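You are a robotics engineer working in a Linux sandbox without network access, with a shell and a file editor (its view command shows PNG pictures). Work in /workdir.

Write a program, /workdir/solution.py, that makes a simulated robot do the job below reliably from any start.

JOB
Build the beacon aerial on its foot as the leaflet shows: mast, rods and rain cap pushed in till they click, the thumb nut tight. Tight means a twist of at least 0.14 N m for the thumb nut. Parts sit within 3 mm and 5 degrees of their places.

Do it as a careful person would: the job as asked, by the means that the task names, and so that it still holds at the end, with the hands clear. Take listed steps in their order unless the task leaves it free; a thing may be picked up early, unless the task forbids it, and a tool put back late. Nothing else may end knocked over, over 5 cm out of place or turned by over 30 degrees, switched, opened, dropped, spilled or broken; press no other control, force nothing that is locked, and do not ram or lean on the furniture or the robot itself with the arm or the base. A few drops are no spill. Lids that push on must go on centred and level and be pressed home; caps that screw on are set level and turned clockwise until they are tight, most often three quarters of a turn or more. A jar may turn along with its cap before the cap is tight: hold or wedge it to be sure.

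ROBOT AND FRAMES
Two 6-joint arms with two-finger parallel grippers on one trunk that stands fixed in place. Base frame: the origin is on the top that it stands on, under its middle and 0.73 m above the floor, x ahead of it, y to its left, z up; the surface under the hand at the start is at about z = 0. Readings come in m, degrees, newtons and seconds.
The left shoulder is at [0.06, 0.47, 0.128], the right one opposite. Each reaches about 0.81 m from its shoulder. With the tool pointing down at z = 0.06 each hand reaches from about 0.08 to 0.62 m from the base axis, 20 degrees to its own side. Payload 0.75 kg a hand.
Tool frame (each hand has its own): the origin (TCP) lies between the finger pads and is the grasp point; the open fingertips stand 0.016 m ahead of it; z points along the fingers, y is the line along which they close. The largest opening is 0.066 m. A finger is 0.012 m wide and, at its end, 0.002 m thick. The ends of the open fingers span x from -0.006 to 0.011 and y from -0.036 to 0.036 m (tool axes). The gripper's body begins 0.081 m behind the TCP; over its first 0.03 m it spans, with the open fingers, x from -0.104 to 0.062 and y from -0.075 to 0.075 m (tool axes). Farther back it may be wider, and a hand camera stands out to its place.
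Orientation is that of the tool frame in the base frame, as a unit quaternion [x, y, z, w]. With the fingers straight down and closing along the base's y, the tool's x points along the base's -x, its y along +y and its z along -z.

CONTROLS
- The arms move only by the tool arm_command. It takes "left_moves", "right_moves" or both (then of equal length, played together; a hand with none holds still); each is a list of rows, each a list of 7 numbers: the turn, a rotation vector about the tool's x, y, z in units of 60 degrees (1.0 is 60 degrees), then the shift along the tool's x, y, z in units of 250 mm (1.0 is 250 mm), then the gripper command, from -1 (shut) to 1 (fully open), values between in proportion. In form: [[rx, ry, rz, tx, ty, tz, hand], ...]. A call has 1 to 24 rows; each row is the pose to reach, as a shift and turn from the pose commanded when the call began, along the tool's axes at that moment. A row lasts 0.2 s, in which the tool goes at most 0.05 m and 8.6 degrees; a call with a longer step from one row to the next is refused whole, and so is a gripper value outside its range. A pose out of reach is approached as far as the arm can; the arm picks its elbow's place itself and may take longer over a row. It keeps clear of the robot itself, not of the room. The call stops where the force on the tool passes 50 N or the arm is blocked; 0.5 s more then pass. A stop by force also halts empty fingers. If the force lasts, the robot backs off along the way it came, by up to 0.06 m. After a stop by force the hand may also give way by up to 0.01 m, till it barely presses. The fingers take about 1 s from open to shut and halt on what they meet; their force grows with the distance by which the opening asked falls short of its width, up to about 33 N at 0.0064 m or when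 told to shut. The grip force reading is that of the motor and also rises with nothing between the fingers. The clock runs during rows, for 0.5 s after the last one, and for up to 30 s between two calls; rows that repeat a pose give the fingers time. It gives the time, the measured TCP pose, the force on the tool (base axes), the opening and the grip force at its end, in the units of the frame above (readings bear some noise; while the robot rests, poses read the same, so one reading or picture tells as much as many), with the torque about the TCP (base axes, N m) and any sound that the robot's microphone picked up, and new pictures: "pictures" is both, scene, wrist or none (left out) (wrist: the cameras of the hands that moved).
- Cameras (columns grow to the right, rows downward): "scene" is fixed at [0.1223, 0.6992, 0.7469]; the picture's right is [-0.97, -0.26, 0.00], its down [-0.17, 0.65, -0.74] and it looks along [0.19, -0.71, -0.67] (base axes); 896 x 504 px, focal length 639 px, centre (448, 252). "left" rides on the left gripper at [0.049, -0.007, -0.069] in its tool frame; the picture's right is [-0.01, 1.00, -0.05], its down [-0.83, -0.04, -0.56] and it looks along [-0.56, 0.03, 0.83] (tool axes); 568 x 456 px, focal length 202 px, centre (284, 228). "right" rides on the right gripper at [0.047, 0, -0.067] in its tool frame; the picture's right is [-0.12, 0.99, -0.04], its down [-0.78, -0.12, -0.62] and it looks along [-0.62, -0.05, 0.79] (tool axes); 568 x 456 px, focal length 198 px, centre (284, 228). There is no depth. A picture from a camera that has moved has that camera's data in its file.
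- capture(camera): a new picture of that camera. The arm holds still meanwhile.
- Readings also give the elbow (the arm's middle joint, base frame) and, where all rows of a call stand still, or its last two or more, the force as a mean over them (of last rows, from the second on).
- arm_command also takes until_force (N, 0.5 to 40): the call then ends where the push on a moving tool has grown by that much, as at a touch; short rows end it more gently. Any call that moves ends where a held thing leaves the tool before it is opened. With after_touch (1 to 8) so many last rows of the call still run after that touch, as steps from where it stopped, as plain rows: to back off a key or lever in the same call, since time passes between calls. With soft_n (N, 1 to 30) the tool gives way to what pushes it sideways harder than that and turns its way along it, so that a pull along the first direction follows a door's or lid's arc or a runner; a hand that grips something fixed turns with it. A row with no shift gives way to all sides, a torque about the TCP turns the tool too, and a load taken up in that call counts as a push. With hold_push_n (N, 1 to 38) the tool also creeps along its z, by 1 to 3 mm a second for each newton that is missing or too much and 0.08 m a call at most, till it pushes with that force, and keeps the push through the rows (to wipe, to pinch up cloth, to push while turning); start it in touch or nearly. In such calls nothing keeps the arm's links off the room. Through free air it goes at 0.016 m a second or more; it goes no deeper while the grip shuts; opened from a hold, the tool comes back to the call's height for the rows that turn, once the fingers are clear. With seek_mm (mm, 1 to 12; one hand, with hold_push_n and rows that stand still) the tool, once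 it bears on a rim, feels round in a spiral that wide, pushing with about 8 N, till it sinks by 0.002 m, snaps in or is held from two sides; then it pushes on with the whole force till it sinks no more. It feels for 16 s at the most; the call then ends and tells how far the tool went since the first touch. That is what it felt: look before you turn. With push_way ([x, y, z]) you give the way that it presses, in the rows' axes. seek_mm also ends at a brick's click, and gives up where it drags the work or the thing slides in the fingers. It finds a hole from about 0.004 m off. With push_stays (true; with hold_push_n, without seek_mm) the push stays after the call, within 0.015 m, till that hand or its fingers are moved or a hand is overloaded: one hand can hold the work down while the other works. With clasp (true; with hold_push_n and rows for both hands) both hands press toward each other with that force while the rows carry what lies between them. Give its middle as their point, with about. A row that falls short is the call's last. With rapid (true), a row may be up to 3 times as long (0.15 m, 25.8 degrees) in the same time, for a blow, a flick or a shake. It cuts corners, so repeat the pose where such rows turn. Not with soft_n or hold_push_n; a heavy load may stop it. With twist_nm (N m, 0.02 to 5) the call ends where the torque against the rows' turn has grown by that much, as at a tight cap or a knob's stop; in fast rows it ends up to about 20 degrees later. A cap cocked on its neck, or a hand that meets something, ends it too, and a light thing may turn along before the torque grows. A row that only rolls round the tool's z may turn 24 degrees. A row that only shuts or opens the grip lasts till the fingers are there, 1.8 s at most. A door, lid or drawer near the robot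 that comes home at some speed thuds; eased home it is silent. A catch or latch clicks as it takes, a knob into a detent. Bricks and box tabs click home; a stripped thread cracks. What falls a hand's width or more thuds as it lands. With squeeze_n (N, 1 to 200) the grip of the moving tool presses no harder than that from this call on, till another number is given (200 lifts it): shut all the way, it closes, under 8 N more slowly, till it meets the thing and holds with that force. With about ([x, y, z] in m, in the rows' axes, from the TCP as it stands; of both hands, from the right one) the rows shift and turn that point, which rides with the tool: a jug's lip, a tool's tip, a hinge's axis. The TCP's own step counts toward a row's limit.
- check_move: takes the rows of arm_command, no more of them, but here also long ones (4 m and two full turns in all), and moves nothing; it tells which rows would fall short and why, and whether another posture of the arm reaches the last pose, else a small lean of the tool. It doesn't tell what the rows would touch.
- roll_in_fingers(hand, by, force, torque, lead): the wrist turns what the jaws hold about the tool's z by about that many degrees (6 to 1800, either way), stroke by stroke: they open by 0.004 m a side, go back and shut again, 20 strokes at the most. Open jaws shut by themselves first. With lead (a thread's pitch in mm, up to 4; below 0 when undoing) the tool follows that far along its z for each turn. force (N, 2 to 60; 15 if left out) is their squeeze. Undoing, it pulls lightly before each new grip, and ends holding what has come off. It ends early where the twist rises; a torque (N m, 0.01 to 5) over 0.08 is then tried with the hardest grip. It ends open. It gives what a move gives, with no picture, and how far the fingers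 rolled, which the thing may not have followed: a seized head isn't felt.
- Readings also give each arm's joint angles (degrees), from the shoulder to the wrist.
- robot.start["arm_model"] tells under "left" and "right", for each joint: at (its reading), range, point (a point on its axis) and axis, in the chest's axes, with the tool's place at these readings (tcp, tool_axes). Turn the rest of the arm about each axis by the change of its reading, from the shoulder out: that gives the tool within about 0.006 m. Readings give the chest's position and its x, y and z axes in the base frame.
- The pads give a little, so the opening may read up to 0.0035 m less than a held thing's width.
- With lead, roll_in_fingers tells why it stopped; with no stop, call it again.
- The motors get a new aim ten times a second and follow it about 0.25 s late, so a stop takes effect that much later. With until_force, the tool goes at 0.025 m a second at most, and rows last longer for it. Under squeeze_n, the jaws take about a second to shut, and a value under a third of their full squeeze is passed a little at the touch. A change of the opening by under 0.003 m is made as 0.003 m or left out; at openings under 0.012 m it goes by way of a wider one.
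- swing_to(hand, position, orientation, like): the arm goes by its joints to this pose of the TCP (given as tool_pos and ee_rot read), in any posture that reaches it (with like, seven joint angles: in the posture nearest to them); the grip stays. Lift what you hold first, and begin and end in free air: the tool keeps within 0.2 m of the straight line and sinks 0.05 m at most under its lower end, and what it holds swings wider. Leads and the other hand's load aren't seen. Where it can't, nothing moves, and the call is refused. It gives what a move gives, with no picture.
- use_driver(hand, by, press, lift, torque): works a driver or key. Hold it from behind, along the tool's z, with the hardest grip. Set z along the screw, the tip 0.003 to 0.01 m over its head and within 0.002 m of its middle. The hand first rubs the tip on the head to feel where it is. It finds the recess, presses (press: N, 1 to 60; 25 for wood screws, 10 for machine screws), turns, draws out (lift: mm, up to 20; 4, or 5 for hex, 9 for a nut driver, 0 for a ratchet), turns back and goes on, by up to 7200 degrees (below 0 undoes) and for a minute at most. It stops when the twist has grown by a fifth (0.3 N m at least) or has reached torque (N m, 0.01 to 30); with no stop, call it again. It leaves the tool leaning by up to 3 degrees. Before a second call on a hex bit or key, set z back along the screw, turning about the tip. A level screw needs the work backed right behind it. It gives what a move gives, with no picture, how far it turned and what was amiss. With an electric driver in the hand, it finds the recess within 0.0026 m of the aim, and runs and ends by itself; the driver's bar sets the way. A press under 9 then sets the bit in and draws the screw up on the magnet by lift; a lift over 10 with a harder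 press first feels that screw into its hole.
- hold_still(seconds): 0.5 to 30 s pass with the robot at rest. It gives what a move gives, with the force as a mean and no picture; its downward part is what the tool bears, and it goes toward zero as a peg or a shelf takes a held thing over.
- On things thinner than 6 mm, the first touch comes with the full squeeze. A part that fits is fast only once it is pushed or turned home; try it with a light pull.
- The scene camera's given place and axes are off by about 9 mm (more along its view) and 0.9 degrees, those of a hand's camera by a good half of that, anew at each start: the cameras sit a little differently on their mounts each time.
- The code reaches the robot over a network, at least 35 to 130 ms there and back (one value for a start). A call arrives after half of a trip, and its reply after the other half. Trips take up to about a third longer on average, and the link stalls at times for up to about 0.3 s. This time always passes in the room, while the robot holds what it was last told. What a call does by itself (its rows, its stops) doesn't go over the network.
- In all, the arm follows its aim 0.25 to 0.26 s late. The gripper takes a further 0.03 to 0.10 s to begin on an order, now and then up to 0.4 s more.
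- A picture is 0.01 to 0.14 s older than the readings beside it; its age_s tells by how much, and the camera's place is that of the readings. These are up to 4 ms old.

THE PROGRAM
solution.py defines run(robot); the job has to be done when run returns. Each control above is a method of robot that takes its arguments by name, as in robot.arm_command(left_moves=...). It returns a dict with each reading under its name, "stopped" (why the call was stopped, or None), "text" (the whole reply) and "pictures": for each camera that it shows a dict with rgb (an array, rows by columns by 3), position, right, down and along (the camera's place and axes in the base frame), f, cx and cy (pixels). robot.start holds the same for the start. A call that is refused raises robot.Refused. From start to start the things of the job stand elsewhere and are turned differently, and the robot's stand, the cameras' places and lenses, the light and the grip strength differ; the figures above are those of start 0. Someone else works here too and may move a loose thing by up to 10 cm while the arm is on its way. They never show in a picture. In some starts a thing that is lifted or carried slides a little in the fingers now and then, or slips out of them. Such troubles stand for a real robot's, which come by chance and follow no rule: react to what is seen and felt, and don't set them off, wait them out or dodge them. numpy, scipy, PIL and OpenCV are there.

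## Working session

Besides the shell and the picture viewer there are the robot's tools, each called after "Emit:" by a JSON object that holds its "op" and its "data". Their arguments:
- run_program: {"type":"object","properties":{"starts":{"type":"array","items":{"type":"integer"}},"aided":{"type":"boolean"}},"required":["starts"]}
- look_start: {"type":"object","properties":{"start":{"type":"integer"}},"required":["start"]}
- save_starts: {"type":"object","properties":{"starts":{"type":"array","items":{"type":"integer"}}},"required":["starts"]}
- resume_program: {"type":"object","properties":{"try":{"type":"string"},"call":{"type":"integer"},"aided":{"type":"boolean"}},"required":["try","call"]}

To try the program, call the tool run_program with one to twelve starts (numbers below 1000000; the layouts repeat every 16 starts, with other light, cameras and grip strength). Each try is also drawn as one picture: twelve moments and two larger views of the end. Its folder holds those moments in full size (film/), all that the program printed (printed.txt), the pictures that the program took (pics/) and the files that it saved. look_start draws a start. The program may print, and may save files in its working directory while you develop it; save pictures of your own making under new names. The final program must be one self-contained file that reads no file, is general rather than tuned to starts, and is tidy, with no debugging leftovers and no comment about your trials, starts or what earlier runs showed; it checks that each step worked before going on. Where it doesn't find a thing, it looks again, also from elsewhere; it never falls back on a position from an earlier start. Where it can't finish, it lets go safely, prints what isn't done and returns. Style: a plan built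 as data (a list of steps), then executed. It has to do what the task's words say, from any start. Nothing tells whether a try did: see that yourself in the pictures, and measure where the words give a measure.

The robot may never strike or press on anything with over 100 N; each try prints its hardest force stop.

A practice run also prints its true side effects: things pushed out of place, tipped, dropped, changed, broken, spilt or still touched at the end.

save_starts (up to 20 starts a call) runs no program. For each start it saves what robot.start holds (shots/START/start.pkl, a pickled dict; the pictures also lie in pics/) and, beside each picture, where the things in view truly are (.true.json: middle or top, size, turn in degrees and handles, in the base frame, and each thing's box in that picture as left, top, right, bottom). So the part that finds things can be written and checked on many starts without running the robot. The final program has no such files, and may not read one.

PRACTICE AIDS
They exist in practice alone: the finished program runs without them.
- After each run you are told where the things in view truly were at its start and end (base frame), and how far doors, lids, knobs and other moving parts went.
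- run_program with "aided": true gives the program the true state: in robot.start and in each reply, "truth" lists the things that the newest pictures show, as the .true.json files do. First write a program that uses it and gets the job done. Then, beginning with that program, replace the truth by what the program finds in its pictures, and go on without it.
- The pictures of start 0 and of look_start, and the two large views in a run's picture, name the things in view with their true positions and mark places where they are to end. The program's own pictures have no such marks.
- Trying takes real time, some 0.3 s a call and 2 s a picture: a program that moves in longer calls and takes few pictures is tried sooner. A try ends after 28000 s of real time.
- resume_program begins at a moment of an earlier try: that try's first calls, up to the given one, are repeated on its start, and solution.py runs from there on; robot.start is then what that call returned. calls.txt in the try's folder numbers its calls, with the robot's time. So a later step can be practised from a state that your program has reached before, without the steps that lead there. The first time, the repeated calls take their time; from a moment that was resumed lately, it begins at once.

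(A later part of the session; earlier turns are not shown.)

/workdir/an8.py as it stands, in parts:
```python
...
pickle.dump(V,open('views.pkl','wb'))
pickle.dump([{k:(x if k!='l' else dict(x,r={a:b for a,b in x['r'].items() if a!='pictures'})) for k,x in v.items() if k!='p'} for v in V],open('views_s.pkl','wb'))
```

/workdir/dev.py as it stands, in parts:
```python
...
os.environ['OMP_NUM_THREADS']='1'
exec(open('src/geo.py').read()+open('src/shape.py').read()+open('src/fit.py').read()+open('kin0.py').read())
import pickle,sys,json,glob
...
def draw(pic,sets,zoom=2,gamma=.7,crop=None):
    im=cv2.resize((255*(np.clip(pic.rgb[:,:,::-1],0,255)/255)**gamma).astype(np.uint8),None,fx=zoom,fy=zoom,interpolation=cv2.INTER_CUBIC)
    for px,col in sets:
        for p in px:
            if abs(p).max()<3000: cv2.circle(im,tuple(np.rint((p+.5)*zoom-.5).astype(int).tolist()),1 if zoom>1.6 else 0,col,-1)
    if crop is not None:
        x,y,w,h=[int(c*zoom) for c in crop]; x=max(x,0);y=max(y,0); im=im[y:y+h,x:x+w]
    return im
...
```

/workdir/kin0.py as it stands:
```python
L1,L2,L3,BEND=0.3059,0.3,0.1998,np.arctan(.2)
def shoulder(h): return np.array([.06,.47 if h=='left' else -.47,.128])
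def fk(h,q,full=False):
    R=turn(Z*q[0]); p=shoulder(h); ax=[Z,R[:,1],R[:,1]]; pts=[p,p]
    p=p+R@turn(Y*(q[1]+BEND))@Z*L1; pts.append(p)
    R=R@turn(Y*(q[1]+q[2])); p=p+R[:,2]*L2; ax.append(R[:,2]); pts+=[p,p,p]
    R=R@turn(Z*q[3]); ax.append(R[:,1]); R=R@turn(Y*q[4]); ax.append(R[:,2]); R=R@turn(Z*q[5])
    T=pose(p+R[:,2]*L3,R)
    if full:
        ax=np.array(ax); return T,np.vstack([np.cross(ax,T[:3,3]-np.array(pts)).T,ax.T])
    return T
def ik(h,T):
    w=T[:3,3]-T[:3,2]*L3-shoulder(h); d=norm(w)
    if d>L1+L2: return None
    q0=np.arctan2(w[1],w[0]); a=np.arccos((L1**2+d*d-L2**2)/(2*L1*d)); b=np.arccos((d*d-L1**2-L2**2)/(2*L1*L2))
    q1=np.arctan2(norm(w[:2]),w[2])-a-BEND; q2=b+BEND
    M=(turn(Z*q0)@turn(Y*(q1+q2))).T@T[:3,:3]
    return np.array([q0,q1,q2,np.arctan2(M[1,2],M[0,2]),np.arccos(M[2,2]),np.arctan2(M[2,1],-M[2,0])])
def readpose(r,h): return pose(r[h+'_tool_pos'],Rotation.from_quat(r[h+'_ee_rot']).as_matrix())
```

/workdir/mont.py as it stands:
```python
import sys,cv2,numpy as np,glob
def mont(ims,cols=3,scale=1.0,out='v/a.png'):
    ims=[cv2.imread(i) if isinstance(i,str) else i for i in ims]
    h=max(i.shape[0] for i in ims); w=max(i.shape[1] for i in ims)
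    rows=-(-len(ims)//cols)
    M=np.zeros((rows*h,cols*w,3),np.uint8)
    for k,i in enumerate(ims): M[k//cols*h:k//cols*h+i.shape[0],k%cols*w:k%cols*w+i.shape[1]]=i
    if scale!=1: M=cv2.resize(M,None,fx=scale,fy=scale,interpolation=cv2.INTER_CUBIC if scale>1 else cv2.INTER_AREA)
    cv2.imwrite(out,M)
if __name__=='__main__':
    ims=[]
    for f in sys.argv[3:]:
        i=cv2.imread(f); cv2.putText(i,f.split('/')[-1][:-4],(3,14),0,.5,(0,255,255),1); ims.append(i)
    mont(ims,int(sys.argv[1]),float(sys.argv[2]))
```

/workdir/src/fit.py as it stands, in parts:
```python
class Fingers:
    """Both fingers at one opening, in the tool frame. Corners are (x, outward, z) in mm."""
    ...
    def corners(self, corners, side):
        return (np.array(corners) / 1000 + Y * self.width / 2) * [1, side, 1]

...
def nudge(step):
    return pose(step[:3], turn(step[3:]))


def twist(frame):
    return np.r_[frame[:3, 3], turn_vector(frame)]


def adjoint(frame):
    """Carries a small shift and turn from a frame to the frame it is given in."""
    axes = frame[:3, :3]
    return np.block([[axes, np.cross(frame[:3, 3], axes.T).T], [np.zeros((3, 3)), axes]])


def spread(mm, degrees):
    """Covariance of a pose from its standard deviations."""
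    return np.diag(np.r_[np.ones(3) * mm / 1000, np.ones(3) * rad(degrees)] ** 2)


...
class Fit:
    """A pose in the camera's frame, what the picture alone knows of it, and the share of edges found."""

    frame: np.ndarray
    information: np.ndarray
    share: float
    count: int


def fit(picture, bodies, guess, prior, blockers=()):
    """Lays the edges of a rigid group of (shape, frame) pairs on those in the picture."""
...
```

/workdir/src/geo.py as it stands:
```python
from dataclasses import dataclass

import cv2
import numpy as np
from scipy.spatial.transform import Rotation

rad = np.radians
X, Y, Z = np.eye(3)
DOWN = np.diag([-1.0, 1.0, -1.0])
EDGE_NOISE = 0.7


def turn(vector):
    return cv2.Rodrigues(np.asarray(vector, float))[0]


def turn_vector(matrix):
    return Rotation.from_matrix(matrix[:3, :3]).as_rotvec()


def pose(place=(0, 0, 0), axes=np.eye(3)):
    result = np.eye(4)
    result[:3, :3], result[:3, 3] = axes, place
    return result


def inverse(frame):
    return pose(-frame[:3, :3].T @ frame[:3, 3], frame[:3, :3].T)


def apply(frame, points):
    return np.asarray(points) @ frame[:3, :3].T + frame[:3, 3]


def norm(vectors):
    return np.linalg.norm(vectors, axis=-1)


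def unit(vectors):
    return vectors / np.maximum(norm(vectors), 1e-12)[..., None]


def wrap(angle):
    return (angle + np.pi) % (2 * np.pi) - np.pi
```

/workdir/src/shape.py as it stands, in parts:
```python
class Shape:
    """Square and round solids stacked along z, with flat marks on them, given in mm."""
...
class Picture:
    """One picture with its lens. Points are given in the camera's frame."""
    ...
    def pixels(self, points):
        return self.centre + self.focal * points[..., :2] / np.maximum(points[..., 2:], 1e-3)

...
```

```bash
cd /workdir
cat > src/parts.py <<'E'


SIDES_OF_HUB = (X, Y, -X, -Y)
ROD = [("round", 2.2, 0, 13), ("round", 6.45, 13, 41)]
SOLIDS = {
    "foot": [("square", 55, 0, 6), ("round", 19.8, 6, 38), ("square", 7, 38, 86)],
    "reflector hub": [("square", 25, 0, 26)],
    "feed hub": [("square", 25, 0, 26), ("round", 17, 26, 32)],
    "mast": [("square", 11, 0, 100.5), ("square", 7, 100.5, 123), ("round", 2.8, 123, 145)],
    "block": [("square", 25, 0, 8), ("square", 7, 8, 22)],
    "thumb nut": [("round", 7, 0, 7.5), ("round", 13, 7.5, 16)],
    "rain cap": [("round", 21, 0, 26)],
    "reflector rod": ROD + [("round", 4, 41, 177.5)],
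    "dipole rod": ROD + [("round", 4, 41, 157.5)],
}
MARKS = {
    "foot": [("round", 2.8, (x, y, 9), Z) for x in (43, -43) for y in (43, -43)],
    "reflector hub": [("square", 7.3, 26 * Z, Z)],
    "feed hub": [("round", 3, 25 * side + 13 * Z, side) for side in SIDES_OF_HUB],
    "thumb nut": [("round", 2.4, 16 * Z, Z)],
}


def kind_of(name):
    return name.rstrip(" 0123456789")


def is_rod(name):
    return kind_of(name).endswith("rod")
E
cat > src/arm.py <<'E'


def box_points(low, high, gap):
    counts = np.ceil((np.subtract(high, low)) / gap).astype(int) + 1
    grid = np.stack(np.meshgrid(*map(np.linspace, low, high, counts)), -1).reshape(-1, 3)
    return grid[((grid == low) | (grid == high)).any(1)] / 1000


HAND_BOXES = (((-46, -75, -100), (22, 75, -78)), ((-32, -38, -160), (32, 38, -100)), ((-25, -32, -225), (25, 32, -160)),
              ((-120, -28, -145), (-40, 28, -92)))
HAND_POINTS = np.vstack([box_points(low, high, 19) for low, high in HAND_BOXES])
CAMERA_POINTS = box_points((-11, -11, -22), (11, 11, 0), 11)
FINGER_SECTIONS = ((16, -0.6, 9.2, 0, 1.6), (8, -3.5, 10.8, 0.8, 5), (0, -6.5, 12.4, 1.6, 9), (-14, -12, 15, 3, 15),
                   (-30, -18, 18, 5, 28), (-46, -24, 20, 6, 32), (-64, -30, 20, 8, 32))
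FINGER_POINTS = [(x, out, z) for z, back, front, inner, outer in FINGER_SECTIONS
                 for x in (back, (back + front) / 2, front) for out in (inner, outer)]
OPEN = 0.066


class Arm:
    """Kinematics of one arm, and what was last read from it and asked of it."""

    ELBOW_BEND = np.arctan(0.2)
    SAG = rad([0, 1.1, 0.4, 0, 0, 0])
    EASY = rad([[-140, -60, 24, -100, 15, -166], [140, 64, 150, 100, 119, 166]])

    def __init__(self, side, start):
        model = start["arm_model"][side]
        chain = np.vstack([np.array(model["point"])[[1, 3, 5]], model["tcp"]])
        self.side, self.sign = side, 1 if side == "left" else -1
        self.shoulder = chain[0] + start["chest position"]
        self.lengths = norm(np.diff(chain, axis=0))
        self.take(start)
        self.commanded, self.opening, self.holds = self.read, OPEN, None
        self.mount = inverse(self.read) @ Picture(start["pictures"][side]).stated

    def take(self, reply):
        side, mirror = self.side, -self.sign
        self.read = pose(reply[f"{side}_tool_pos"], Rotation.from_quat(reply[f"{side}_ee_rot"]).as_matrix())
        self.angles = rad(np.delete(reply[f"{side}_joint angles"], 2)) * [mirror, 1, 1, mirror, 1, mirror]
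        self.width, self.force = reply[f"{side}_width"], np.array(reply[f"{side}_wrist_force"])

    def chain(self, angles):
        """The tool's pose, and a point and the axis of each joint."""
        upper, fore, hand = self.lengths
        waist = turn(Z * angles[0])
        elbow = self.shoulder + waist @ turn(Y * (angles[1] + self.ELBOW_BEND))[:, 2] * upper
        forearm = waist @ turn(Y * (angles[1] + angles[2])) @ turn(Z * angles[3])
        wrist = elbow + forearm[:, 2] * fore
        tool = forearm @ turn(Y * angles[4]) @ turn(Z * angles[5])
        points = np.array([self.shoulder, self.shoulder, elbow, wrist, wrist, wrist])
        axes = np.array([Z, waist[:, 1], waist[:, 1], forearm[:, 2], forearm[:, 1], tool[:, 2]])
        return pose(wrist + tool[:, 2] * hand, tool), points, axes

    def forward(self, angles):
        return self.chain(angles)[0]

    def rates(self, angles):
        """Shift and turn of the tool, in its own axes, for each joint."""
        tool, points, axes = self.chain(angles)
        return np.hstack([np.cross(axes, tool[:3, 3] - points) @ tool[:3, :3], axes @ tool[:3, :3]]).T

    def solve(self, tool):
        """Joint angles for a pose; a pose out of reach gives the stretched arm."""
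        upper, fore, hand = self.lengths
        wrist = tool[:3, 3] - tool[:3, 2] * hand - self.shoulder
        reach = np.clip(norm(wrist), 0.05, upper + fore - 1e-6)
        waist = np.arctan2(wrist[1], wrist[0])
        lift = np.arctan2(norm(wrist[:2]), wrist[2]) - np.arccos((upper ** 2 + reach ** 2 - fore ** 2) / (2 * upper * reach))
        bend = np.arccos((reach ** 2 - upper ** 2 - fore ** 2) / (2 * upper * fore))
        rest = (turn(Z * waist) @ turn(Y * (lift + bend))).T @ tool[:3, :3]
        return np.array([waist, lift - self.ELBOW_BEND, bend + self.ELBOW_BEND, np.arctan2(rest[1, 2], rest[0, 2]),
                         np.arccos(np.clip(rest[2, 2], -1, 1)), np.arctan2(rest[2, 1], -rest[2, 0])])

    def ease(self, angles):
        """Degrees left to the nearest joint limit, or till the hand's bracket meets the forearm."""
        bracket = max(rad(140) - abs(angles[5]), rad(98) - angles[4])
        return np.degrees(min((angles - self.EASY[0]).min(), (self.EASY[1] - angles).min(), bracket))

    def within_reach(self, tool):
        """The pose, drawn level toward the shoulder if the arm would have to stretch."""
        wrist = tool[:3, 3] - tool[:3, 2] * self.lengths[2] - self.shoulder
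        excess = norm(wrist[:2]) - np.sqrt(max((0.99 * self.lengths[:2].sum()) ** 2 - wrist[2] ** 2, 0.01))
        return pose(-max(excess, 0) * unit(wrist * [1, 1, 0])) @ tool

    def body(self, tool, opening):
        """Points on the hand and forearm, each with the room it needs around it."""
        _, joints, _ = self.chain(self.solve(tool))
        fingers = [Fingers(opening).corners(FINGER_POINTS, side) for side in (1, -1)]
        groups = [(apply(tool, np.vstack(fingers)), 0.0), (apply(tool, HAND_POINTS), 0.009),
                  (apply(tool @ self.mount, CAMERA_POINTS), 0.005), (np.linspace(joints[2], joints[3], 12), 0.04)]
        return np.vstack([points for points, _ in groups]), np.concatenate([np.full(len(p), r) for p, r in groups])
E
cat > src/belief.py <<'E'


class Belief:
    """A Kalman filter over the arms' errors, the size of the kit and the poses of the things.

    Poses are in the base frame with z counted from the table; that of a held thing is in its tool's frame.
    """

    ARM_ERRORS = np.r_[rad([1.2, 0.8, 1.0, 2.5, 2.5, 2.5]), 0.002, 0.002, 0.006, rad([0.35] * 3)]
    DRIFT = spread(0.7, 0.2)

    def __init__(self, arms):
        self.values, self.slots, self.covariance, self.seen_from = {}, {}, np.zeros((0, 0)), {}
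        self.put("size", np.array([0.97]), np.array([[0.025 ** 2]]))
        for arm in arms:
            self.put(arm.side, np.zeros(12), np.diag(self.ARM_ERRORS ** 2))
            self.put(f"{arm.side} drift", np.zeros(6), self.DRIFT)
            self.seen_from[arm.side] = arm.read

    def __getitem__(self, name):
        return self.values[name]

    @property
    def mm(self):
        """A millimetre of the drawing, in metres."""
        return self["size"][0] / 1000

    def shape(self, name):
        return Shape(SOLIDS[kind_of(name)], MARKS.get(kind_of(name), ()), self["size"][0])

    def put(self, name, value, covariance):
        if name not in self.slots:
            self.slots[name] = slice(len(self.covariance), len(self.covariance) + len(covariance))
            self.covariance = np.pad(self.covariance, (0, len(covariance)))
        self.values[name] = value
        self.loosen(name, covariance, keep=0)

    def loosen(self, name, covariance, keep=1.0):
        slot = self.slots[name]
        self.covariance[slot] *= keep
        self.covariance[:, slot] *= keep
        self.covariance[slot, slot] += covariance

    def tool(self, arm):
        """Where the tool truly is."""
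        errors = self[arm.side]
        bent = arm.read @ inverse(arm.forward(arm.angles)) @ arm.forward(arm.angles + errors[:6])
        return pose(errors[6:9]) @ bent @ pose(axes=turn(errors[9:])) @ nudge(self[f"{arm.side} drift"])

    def angles(self, arm, tool):
        """The joint readings at which the tool truly has that pose."""
        errors = self[arm.side]
        hand = pose(axes=turn(errors[9:])) @ nudge(self[f"{arm.side} drift"])
        return arm.solve(pose(-errors[6:9]) @ tool @ inverse(hand)) - errors[:6]

    def camera(self, arm):
        return self.tool(arm) @ arm.mount

    def moved(self, arm):
        """Forgets the local part of the arm's error by as much as it has moved since its last picture."""
        gone, name = twist(inverse(self.seen_from[arm.side]) @ arm.read), f"{arm.side} drift"
        keep = 0.97 * np.exp(-norm(gone[:3]) / 0.25 - norm(gone[3:]) / 1.2)
        self.values[name] = keep * self[name]
        self.loosen(name, (1 - keep ** 2) * self.DRIFT, keep)
        self.seen_from[arm.side] = arm.read

    def in_view(self, arm, name):
        """The thing's pose in the arm's camera, and how that changes with each estimate."""
        held = arm.holds == name
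        from_tool = self[name] if held else inverse(self.tool(arm)) @ self[name]
        seen = inverse(arm.mount) @ from_tool
        rates = np.zeros((6, len(self.covariance)))
        rates[:, self.slots[name]] = np.eye(6)
        rates[:3, self.slots["size"]] = inverse(seen)[:3, 3:] / self["size"]
        if not held:
            carry = -adjoint(inverse(from_tool))
            rates[:, self.slots[arm.side]] = np.hstack([carry @ arm.rates(arm.angles), carry[:, :3] @ arm.read[:3, :3].T, carry[:, 3:]])
            rates[:, self.slots[f"{arm.side} drift"]] = carry
        return seen, rates

    def observe(self, arm, picture, name, blockers, least):
        """Fits the thing in the picture and learns from it if at least that share of its edges is found."""
        guess, rates = self.in_view(arm, name)
        prior = rates @ self.covariance @ rates.T + spread(0.08, 0.08)
        found = fit(picture, [(self.shape(name), np.eye(4))], guess, prior, blockers)
        surprise = twist(inverse(guess) @ found.frame)
        found.good = found.share >= least and found.count >= 15 and surprise @ np.linalg.solve(prior, surprise) < 45
        if found.good:
            gain = self.covariance @ rates.T @ np.linalg.inv(prior)
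            self.covariance -= gain @ (prior - np.linalg.inv(found.information + np.linalg.inv(prior))) @ gain.T
            self.covariance = (self.covariance + self.covariance.T) / 2
            for key, slot in self.slots.items():
                step = gain[slot] @ surprise
                self.values[key] = self[key] @ nudge(step) if self[key].ndim == 2 else self[key] + step
        return found
E
sed -i 's/^    count: int$/    count: int\n    good: bool = False/' src/fit.py
sed -i "s#+open('kin0.py').read()#+''.join(open(f'src/{n}.py').read() for n in('parts','arm','belief'))+open('kin0.py').read()#" dev.py
cat > an13.py <<'E'
exec(open('dev.py').read())
ims=[]
for i,h in[(15,'left'),(11,'left'),(4,'left'),(11,'right'),(6,'right'),(9,'left')]:
    s=pickle.load(open(f'shots/{i}/start.pkl','rb')); a=Arm(h,s); p=Picture(s['pictures']['scene']); I=inverse(p.stated)
    assert norm(twist(inverse(a.forward(a.angles))@a.read))<.01
    E=np.vstack([g[((g*1000-lo).round()==0).sum(1)+((g*1000-hi).round()==0).sum(1)>=2] for lo,hi in HAND_BOXES for g in [box_points(lo,hi,4)]])
    c=p.pixels(apply(I@a.read,[-.02,0,-.1])); r=p.focal*.15/apply(I,a.read[:3,3])[2]
    ims.append(draw(p,[(p.pixels(apply(I@a.read,E)),(0,255,0)),(p.pixels(apply(I@a.read@a.mount,CAMERA_POINTS)),(0,0,255)),(p.pixels(apply(I,a.body(a.read,OPEN)[0][:84])),(0,255,255))],220/r,.5,crop=(*(c-r),2*r,2*r)))
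mont(ims,3)
E
python3 an13.py
```

```text
(no output)
```

View /workdir/v/a.png

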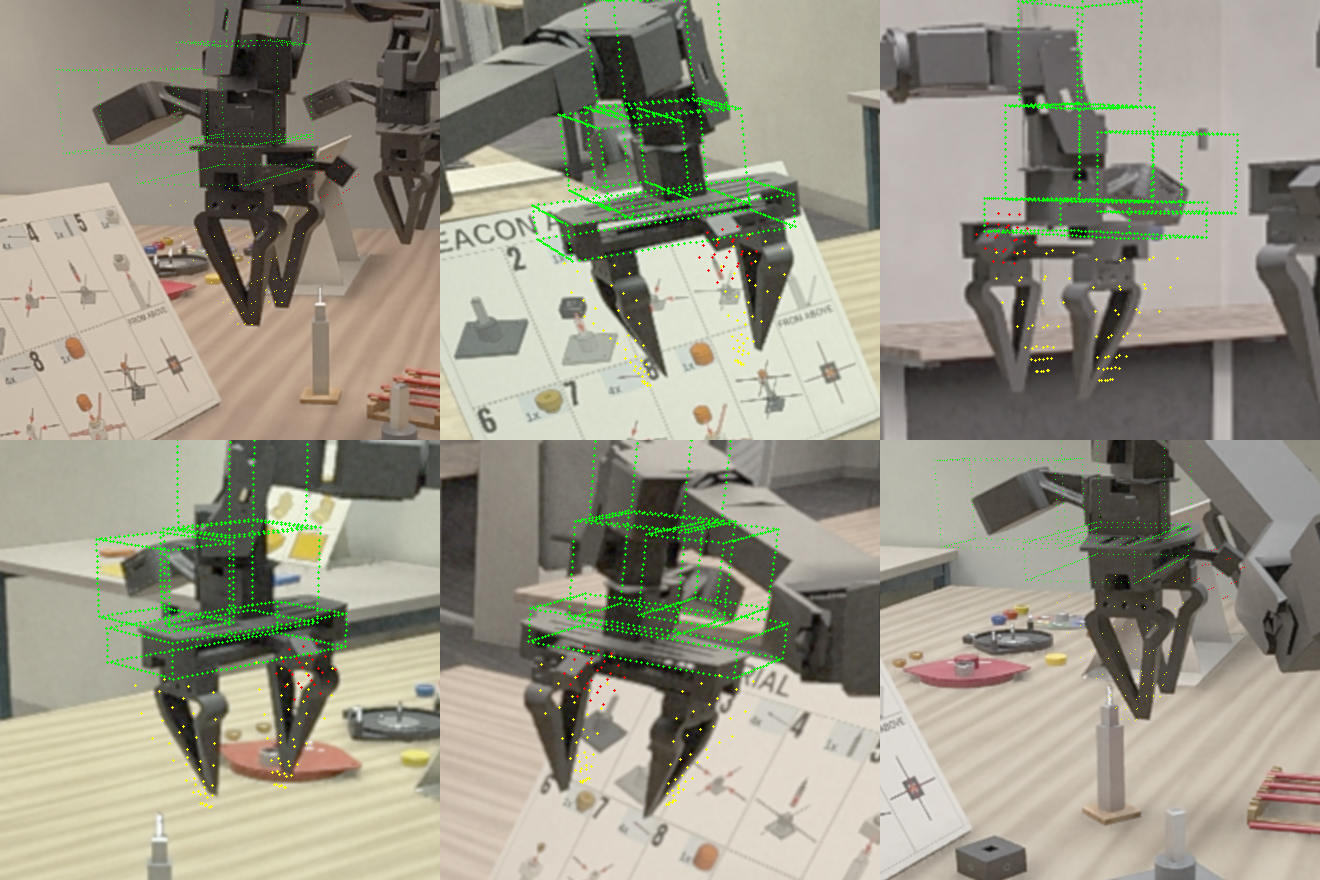

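```bash
cd /workdir && ls . src runs && cat src/geo.py src/shape.py
```

```text
.:
an1.py
an10.py
an11.py
an12.py
an13.py
an2.py
an3.py
an4.py
an5.py
an6.py
an7.py
an8.py
an9.py
cams.pkl
dev.py
exp1.py
exp2.py
exp3.py
fing.pkl
kin0.py
mont.py
pics
runs
shots
solution.py
src
start0
v
views.pkl
views_s.pkl

runs:
002_start0
003_start0
003_start2
005_start0
006_start0
006_start2

src:
arm.py
belief.py
fit.py
geo.py
parts.py
shape.py
from dataclasses import dataclass

import cv2
import numpy as np
from scipy.spatial.transform import Rotation

rad = np.radians
X, Y, Z = np.eye(3)
DOWN = np.diag([-1.0, 1.0, -1.0])
EDGE_NOISE = 0.7


def turn(vector):
    return cv2.Rodrigues(np.asarray(vector, float))[0]


def turn_vector(matrix):
    return Rotation.from_matrix(matrix[:3, :3]).as_rotvec()


def pose(place=(0, 0, 0), axes=np.eye(3)):
    result = np.eye(4)
    result[:3, :3], result[:3, 3] = axes, place
    return result


def inverse(frame):
    return pose(-frame[:3, :3].T @ frame[:3, 3], frame[:3, :3].T)


def apply(frame, points):
    return np.asarray(points) @ frame[:3, :3].T + frame[:3, 3]


def norm(vectors):
    return np.linalg.norm(vectors, axis=-1)


def unit(vectors):
    return vectors / np.maximum(norm(vectors), 1e-12)[..., None]


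def wrap(angle):
    return (angle + np.pi) % (2 * np.pi) - np.pi


class Shape:
    """Square and round solids stacked along z, with flat marks on them, given in mm."""

    def __init__(self, solids, marks=(), scale=1.0):
        k = scale / 1000
        self.solids = [(kind, half * k, low * k, high * k) for kind, half, low, high in solids]
        self.marks = [(kind, half * k, np.multiply(place, k), np.array(normal, float))
                      for kind, half, place, normal in marks]

    def edges(self, eye, step):
        """Points on the outlines as seen from eye, with their directions."""
        pieces = [loop(*mark, step) for mark in self.marks]
        for kind, half, low, high in self.solids:
            pieces += [loop(kind, half, Z * z, Z, step) for z in (low, high)]
            if kind == "square":
                angles, radius = rad([45, 135, 225, 315]), half * np.sqrt(2)
            else:
                spread = np.arccos(half / max(norm(eye[:2]), half))
                angles, radius = np.arctan2(eye[1], eye[0]) + np.array([-spread, spread]), half
            for angle in angles:
                corner = radius * np.array([np.cos(angle), np.sin(angle), 0])
                pieces.append(line(corner + Z * low, corner + Z * high, step))
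        return [np.vstack(column) for column in zip(*pieces)]

    def hides(self, eye, points):
        """Which points lie behind or inside the solids."""
        rays = points - eye
        rays = np.where(np.abs(rays) < 1e-9, 1e-9, rays)
        hidden = np.zeros(len(points), bool)
        for kind, half, low, high in self.solids:
            half, low, high = half - 1e-4, low + 1e-4, high - 1e-4
            a, b = ([-half, -half, low] - eye) / rays, ([half, half, high] - eye) / rays
            enter, leave = np.minimum(a, b).max(1), np.maximum(a, b).min(1)
            if kind == "round":
                square = (rays[:, :2] ** 2).sum(1)
                middle = -(rays[:, :2] @ eye[:2]) / square
                spread = np.sqrt(np.maximum(middle ** 2 - (eye[:2] @ eye[:2] - half ** 2) / square, 0))
                enter, leave = np.maximum(enter, middle - spread), np.minimum(leave, middle + spread)
            hidden |= (enter < leave) & (enter < 1) & (leave > 0)
        return hidden


def line(start, end, step):
    count = max(2, int(norm(end - start) / step))
    return start + np.outer((np.arange(count) + 0.5) / count, end - start), np.tile(unit(end - start), (count, 1))


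def loop(kind, half, place, normal, step):
    u = X if abs(normal[0]) < 0.5 else Y
    v = np.cross(normal, u)
    if kind == "square":
        corners = [place + half * (a * u + b * v) for a, b in ((1, 1), (-1, 1), (-1, -1), (1, -1))]
        sides = [line(corners[i - 1], corners[i], step) for i in range(4)]
        return [np.vstack(column) for column in zip(*sides)]
    angles = np.linspace(0, 2 * np.pi, max(10, int(2 * np.pi * half / step)), endpoint=False)
    cos, sin = np.cos(angles)[:, None], np.sin(angles)[:, None]
    return place + half * (cos * u + sin * v), cos * v - sin * u


class Picture:
    """One picture with its lens. Points are given in the camera's frame."""

    def __init__(self, data):
        self.rgb = cv2.GaussianBlur(np.asarray(data["rgb"], np.float32), (0, 0), 0.6)
        self.focal, self.centre = data["f"], np.array([data["cx"], data["cy"]]) - 0.5
        self.size = np.array(self.rgb.shape[1::-1])
        axes = Rotation.from_matrix(np.column_stack([data["right"], data["down"], data["along"]]))
        self.stated = pose(data["position"], axes.as_matrix())
        self.free = np.ones(self.rgb.shape[:2], np.uint8)

    def pixels(self, points):
        return self.centre + self.focal * points[..., :2] / np.maximum(points[..., 2:], 1e-3)

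    def rays(self, pixels):
        flat = (np.asarray(pixels) - self.centre) / self.focal
        return np.concatenate([flat, np.ones_like(flat[..., :1])], -1)

    def normals(self, points, directions):
        along = unit(self.pixels(points + 1e-4 * directions) - self.pixels(points))
        return along[:, ::-1] * [1, -1]

    def shows(self, pixels):
        inside = ((pixels > 3) & (pixels < self.size - 4)).all(-1)
        spot = np.clip(np.rint(pixels), 0, self.size - 1).astype(int)
        return inside & (self.free[spot[..., 1], spot[..., 0]] > 0)

    def colours(self, pixels):
        grid = np.asarray(pixels, np.float32)
        found = cv2.remap(self.rgb, grid.reshape(len(grid), -1, 2), None, cv2.INTER_LINEAR,
                          borderMode=cv2.BORDER_REPLICATE)
        return found.reshape(grid.shape[:-1] + (3,))

    def crossings(self, pixels, normals, reach):
        """Offsets and strengths of the colour steps along each normal."""
        offsets = np.arange(-reach - 1, reach + 1.25, 0.5)
        grid = pixels[:, None] + offsets[:, None] * normals[:, None]
        aside = (normals[:, ::-1] * [1, -1])[:, None]
        profile = sum(self.colours(grid + k * aside) for k in (-1.2, -0.4, 0.4, 1.2)) / 4
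        slope = norm(profile[:, 2:] - profile[:, :-2]) / np.sqrt(3)
        slope *= np.sqrt(140 / (40 + profile[:, 1:-1].mean(2)))
        before, here, after = slope[:, :-2], slope[:, 1:-1], slope[:, 2:]
        nearby = cv2.dilate(here, np.ones((1, 11), np.uint8))
        peak = (here >= before) & (here > after) & (here > 0.35 * nearby)
        shift = 0.25 * (after - before) / np.maximum(2 * here - before - after, 1e-6)
        return offsets[2:-2] + np.where(peak, shift, 0), np.where(peak, here, 0)
```

```bash
cd /workdir && cat src/fit.py src/parts.py
```

```text
class Fingers:
    """Both fingers at one opening, in the tool frame. Corners are (x, outward, z) in mm."""

    OUTLINES = (((8.2, 0.05, 16), (0.4, 0.05, 16)), ((-1.3, 0.3, 14), (-22.7, 6.16, -44.5)),
                ((9.4, 2.0, 15), (15.3, 15.05, -14.5)))
    HULL = ((9.2, 0, 16), (-0.6, 0, 16), (9.2, 1.6, 16), (23.4, 33, -55), (-30, 8.2, -65), (15, 8.2, -65), (15, 40, -65))

    def __init__(self, width):
        self.width = width

    def corners(self, corners, side):
        return (np.array(corners) / 1000 + Y * self.width / 2) * [1, side, 1]

    def edges(self, eye, step):
        pieces = [line(*self.corners(ends, side), step / 2) for side in (1, -1) for ends in self.OUTLINES]
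        return [np.vstack(column) for column in zip(*pieces)]

    def hides(self, eye, points):
        return np.zeros(len(points), bool)

    def cover(self, picture, tool):
        """Marks the pixels that the fingers take up."""
        for side in (1, -1):
            outline = picture.pixels(apply(tool, self.corners(self.HULL, side)))
            cv2.fillConvexPoly(picture.free, cv2.convexHull(np.rint(outline).astype(np.int32)), 0)
        picture.free = cv2.erode(picture.free, np.ones((7, 7), np.uint8))


def nudge(step):
    return pose(step[:3], turn(step[3:]))


def twist(frame):
    return np.r_[frame[:3, 3], turn_vector(frame)]


def adjoint(frame):
    """Carries a small shift and turn from a frame to the frame it is given in."""
    axes = frame[:3, :3]
    return np.block([[axes, np.cross(frame[:3, 3], axes.T).T], [np.zeros((3, 3)), axes]])


def spread(mm, degrees):
    """Covariance of a pose from its standard deviations."""
    return np.diag(np.r_[np.ones(3) * mm / 1000, np.ones(3) * rad(degrees)] ** 2)


def carried(covariance, frame):
    return adjoint(frame) @ covariance @ adjoint(frame).T


def visible(picture, points, bodies):
    seen = (points[:, 2] > 0.015) & picture.shows(picture.pixels(points))
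    for shape, frame in bodies:
        back = inverse(frame)
        seen[seen] = ~shape.hides(back[:3, 3], apply(back, points[seen]))
    return seen


def outline(picture, bodies, blockers=(), spacing=4):
    """The visible edge points of (shape, frame) pairs, with their normals in the picture."""
    points, directions = [], []
    for shape, frame in bodies:
        step = max(norm(frame[:3, 3]), 0.07) * spacing / picture.focal
        at, along = shape.edges(inverse(frame)[:3, 3], step)
        points.append(apply(frame, at))
        directions.append(along @ frame[:3, :3].T)
    points, directions = np.vstack(points), np.vstack(directions)
    seen = visible(picture, points, [*bodies, *blockers])
    seen &= norm(np.cross(unit(points), directions)) > 0.15
    return points[seen], picture.normals(points[seen], directions[seen])


def pixel_rates(picture, points, frame):
    """How the points' pixels move with a small shift and turn of their frame."""
    rates = np.zeros((len(points), 2, 3))
    rates[:, 0, 0] = rates[:, 1, 1] = 1
    rates[:, :, 2] = -points[:, :2] / points[:, 2:]
    rates = rates @ frame[:3, :3] * (picture.focal / points[:, 2])[:, None, None]
    return np.concatenate([rates, np.cross(apply(inverse(frame), points)[:, None], rates)], 2)


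def coarse_step(picture, pixels, normals, rates, prior):
    """Searches the prior's range for the step that lays most edge points on edges."""
    root = np.linalg.cholesky(prior)
    _, gains, modes = np.linalg.svd(rates @ root / np.sqrt(len(rates)), full_matrices=False)
    basis = root @ modes.T
    reach = int(np.clip(4 * gains[0] + 4, 6, 60))
    _, strength = picture.crossings(pixels, normals, reach)
    evidence = (strength ** 2 / (strength ** 2 + 40)).astype(np.float32)
    shifts, rows = (rates @ basis).astype(np.float32), np.arange(len(pixels))[:, None]
    draws = np.random.default_rng(0)
    tries = 1.3 * draws.standard_normal((6, 2500))
    tries[:, 0] = 0
    width = max(1.5, gains[0] / 3)
    while True:
        size = 2 * int(width) + 1
        field = cv2.GaussianBlur(cv2.dilate(evidence, np.ones((1, size), np.uint8)), (4 * size + 1, 1), 1.2 * width)
        field[:, [0, -1]] = 0
        columns = np.clip(2 * (shifts @ tries.astype(np.float32) + reach) + 0.5, 0, field.shape[1] - 1).astype(int)
        order = np.argsort(0.004 * (tries ** 2).sum(0) - field[rows, columns].mean(0))
        if width < 0.8:
            return basis @ tries[:, order[0]]
        best = tries[:, order[:20]]
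        jitter = np.minimum(0.6 * width / gains, 0.5)[:, None] * draws.standard_normal((6, 600))
        tries, width = np.hstack([best, np.tile(best, 30) + jitter]), width * 0.7


@dataclass
class Fit:
    """A pose in the camera's frame, what the picture alone knows of it, and the share of edges found."""

    frame: np.ndarray
    information: np.ndarray
    share: float
    count: int
    good: bool = False


def fit(picture, bodies, guess, prior, blockers=()):
    """Lays the edges of a rigid group of (shape, frame) pairs on those in the picture."""
    frame, result = guess, Fit(guess, np.zeros((6, 6)), 0.0, 0)
    pull = np.linalg.inv(prior)
    for width in (None, 1.6, 0.9, 0.6):
        points, normals = outline(picture, [(shape, frame @ at) for shape, at in bodies], blockers, 3 if width else 4)
        if len(points) < 10:
            return result
        pixels = picture.pixels(points)
        rates = np.einsum("ni,nij->nj", normals, pixel_rates(picture, points, frame))
        if width is None:
            frame = frame @ nudge(coarse_step(picture, pixels, normals, rates, prior))
            continue
        offsets, strength = picture.crossings(pixels, normals, 4)
        trust = np.where(strength > 1.5, strength / (strength + 6), 0)
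        step, rows, gone = np.zeros(6), np.arange(len(points)), twist(inverse(guess) @ frame)
        for _ in range(5):
            misses = offsets - (rates @ step)[:, None]
            weights = trust / (1 + (misses / width) ** 2) ** 2
            pick = weights.argmax(1)
            weighted = rates.T * weights[rows, pick] / EDGE_NOISE ** 2
            step = np.linalg.solve(weighted @ rates + pull, weighted @ offsets[rows, pick] - pull @ gone)
        frame = frame @ nudge(step)
        found = (np.abs(misses[rows, pick]) < 0.8) & (strength[rows, pick] > 2.5)
        result = Fit(frame, weighted @ rates, found.mean(), int(found.sum()))
    return result


SIDES_OF_HUB = (X, Y, -X, -Y)
ROD = [("round", 2.2, 0, 13), ("round", 6.45, 13, 41)]
SOLIDS = {
    "foot": [("square", 55, 0, 6), ("round", 19.8, 6, 38), ("square", 7, 38, 86)],
    "reflector hub": [("square", 25, 0, 26)],
    "feed hub": [("square", 25, 0, 26), ("round", 17, 26, 32)],
    "mast": [("square", 11, 0, 100.5), ("square", 7, 100.5, 123), ("round", 2.8, 123, 145)],
    "block": [("square", 25, 0, 8), ("square", 7, 8, 22)],
    "thumb nut": [("round", 7, 0, 7.5), ("round", 13, 7.5, 16)],
    "rain cap": [("round", 21, 0, 26)],
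    "reflector rod": ROD + [("round", 4, 41, 177.5)],
    "dipole rod": ROD + [("round", 4, 41, 157.5)],
}
MARKS = {
    "foot": [("round", 2.8, (x, y, 9), Z) for x in (43, -43) for y in (43, -43)],
    "reflector hub": [("square", 7.3, 26 * Z, Z)],
    "feed hub": [("round", 3, 25 * side + 13 * Z, side) for side in SIDES_OF_HUB],
    "thumb nut": [("round", 2.4, 16 * Z, Z)],
}


def kind_of(name):
    return name.rstrip(" 0123456789")


def is_rod(name):
    return kind_of(name).endswith("rod")
```

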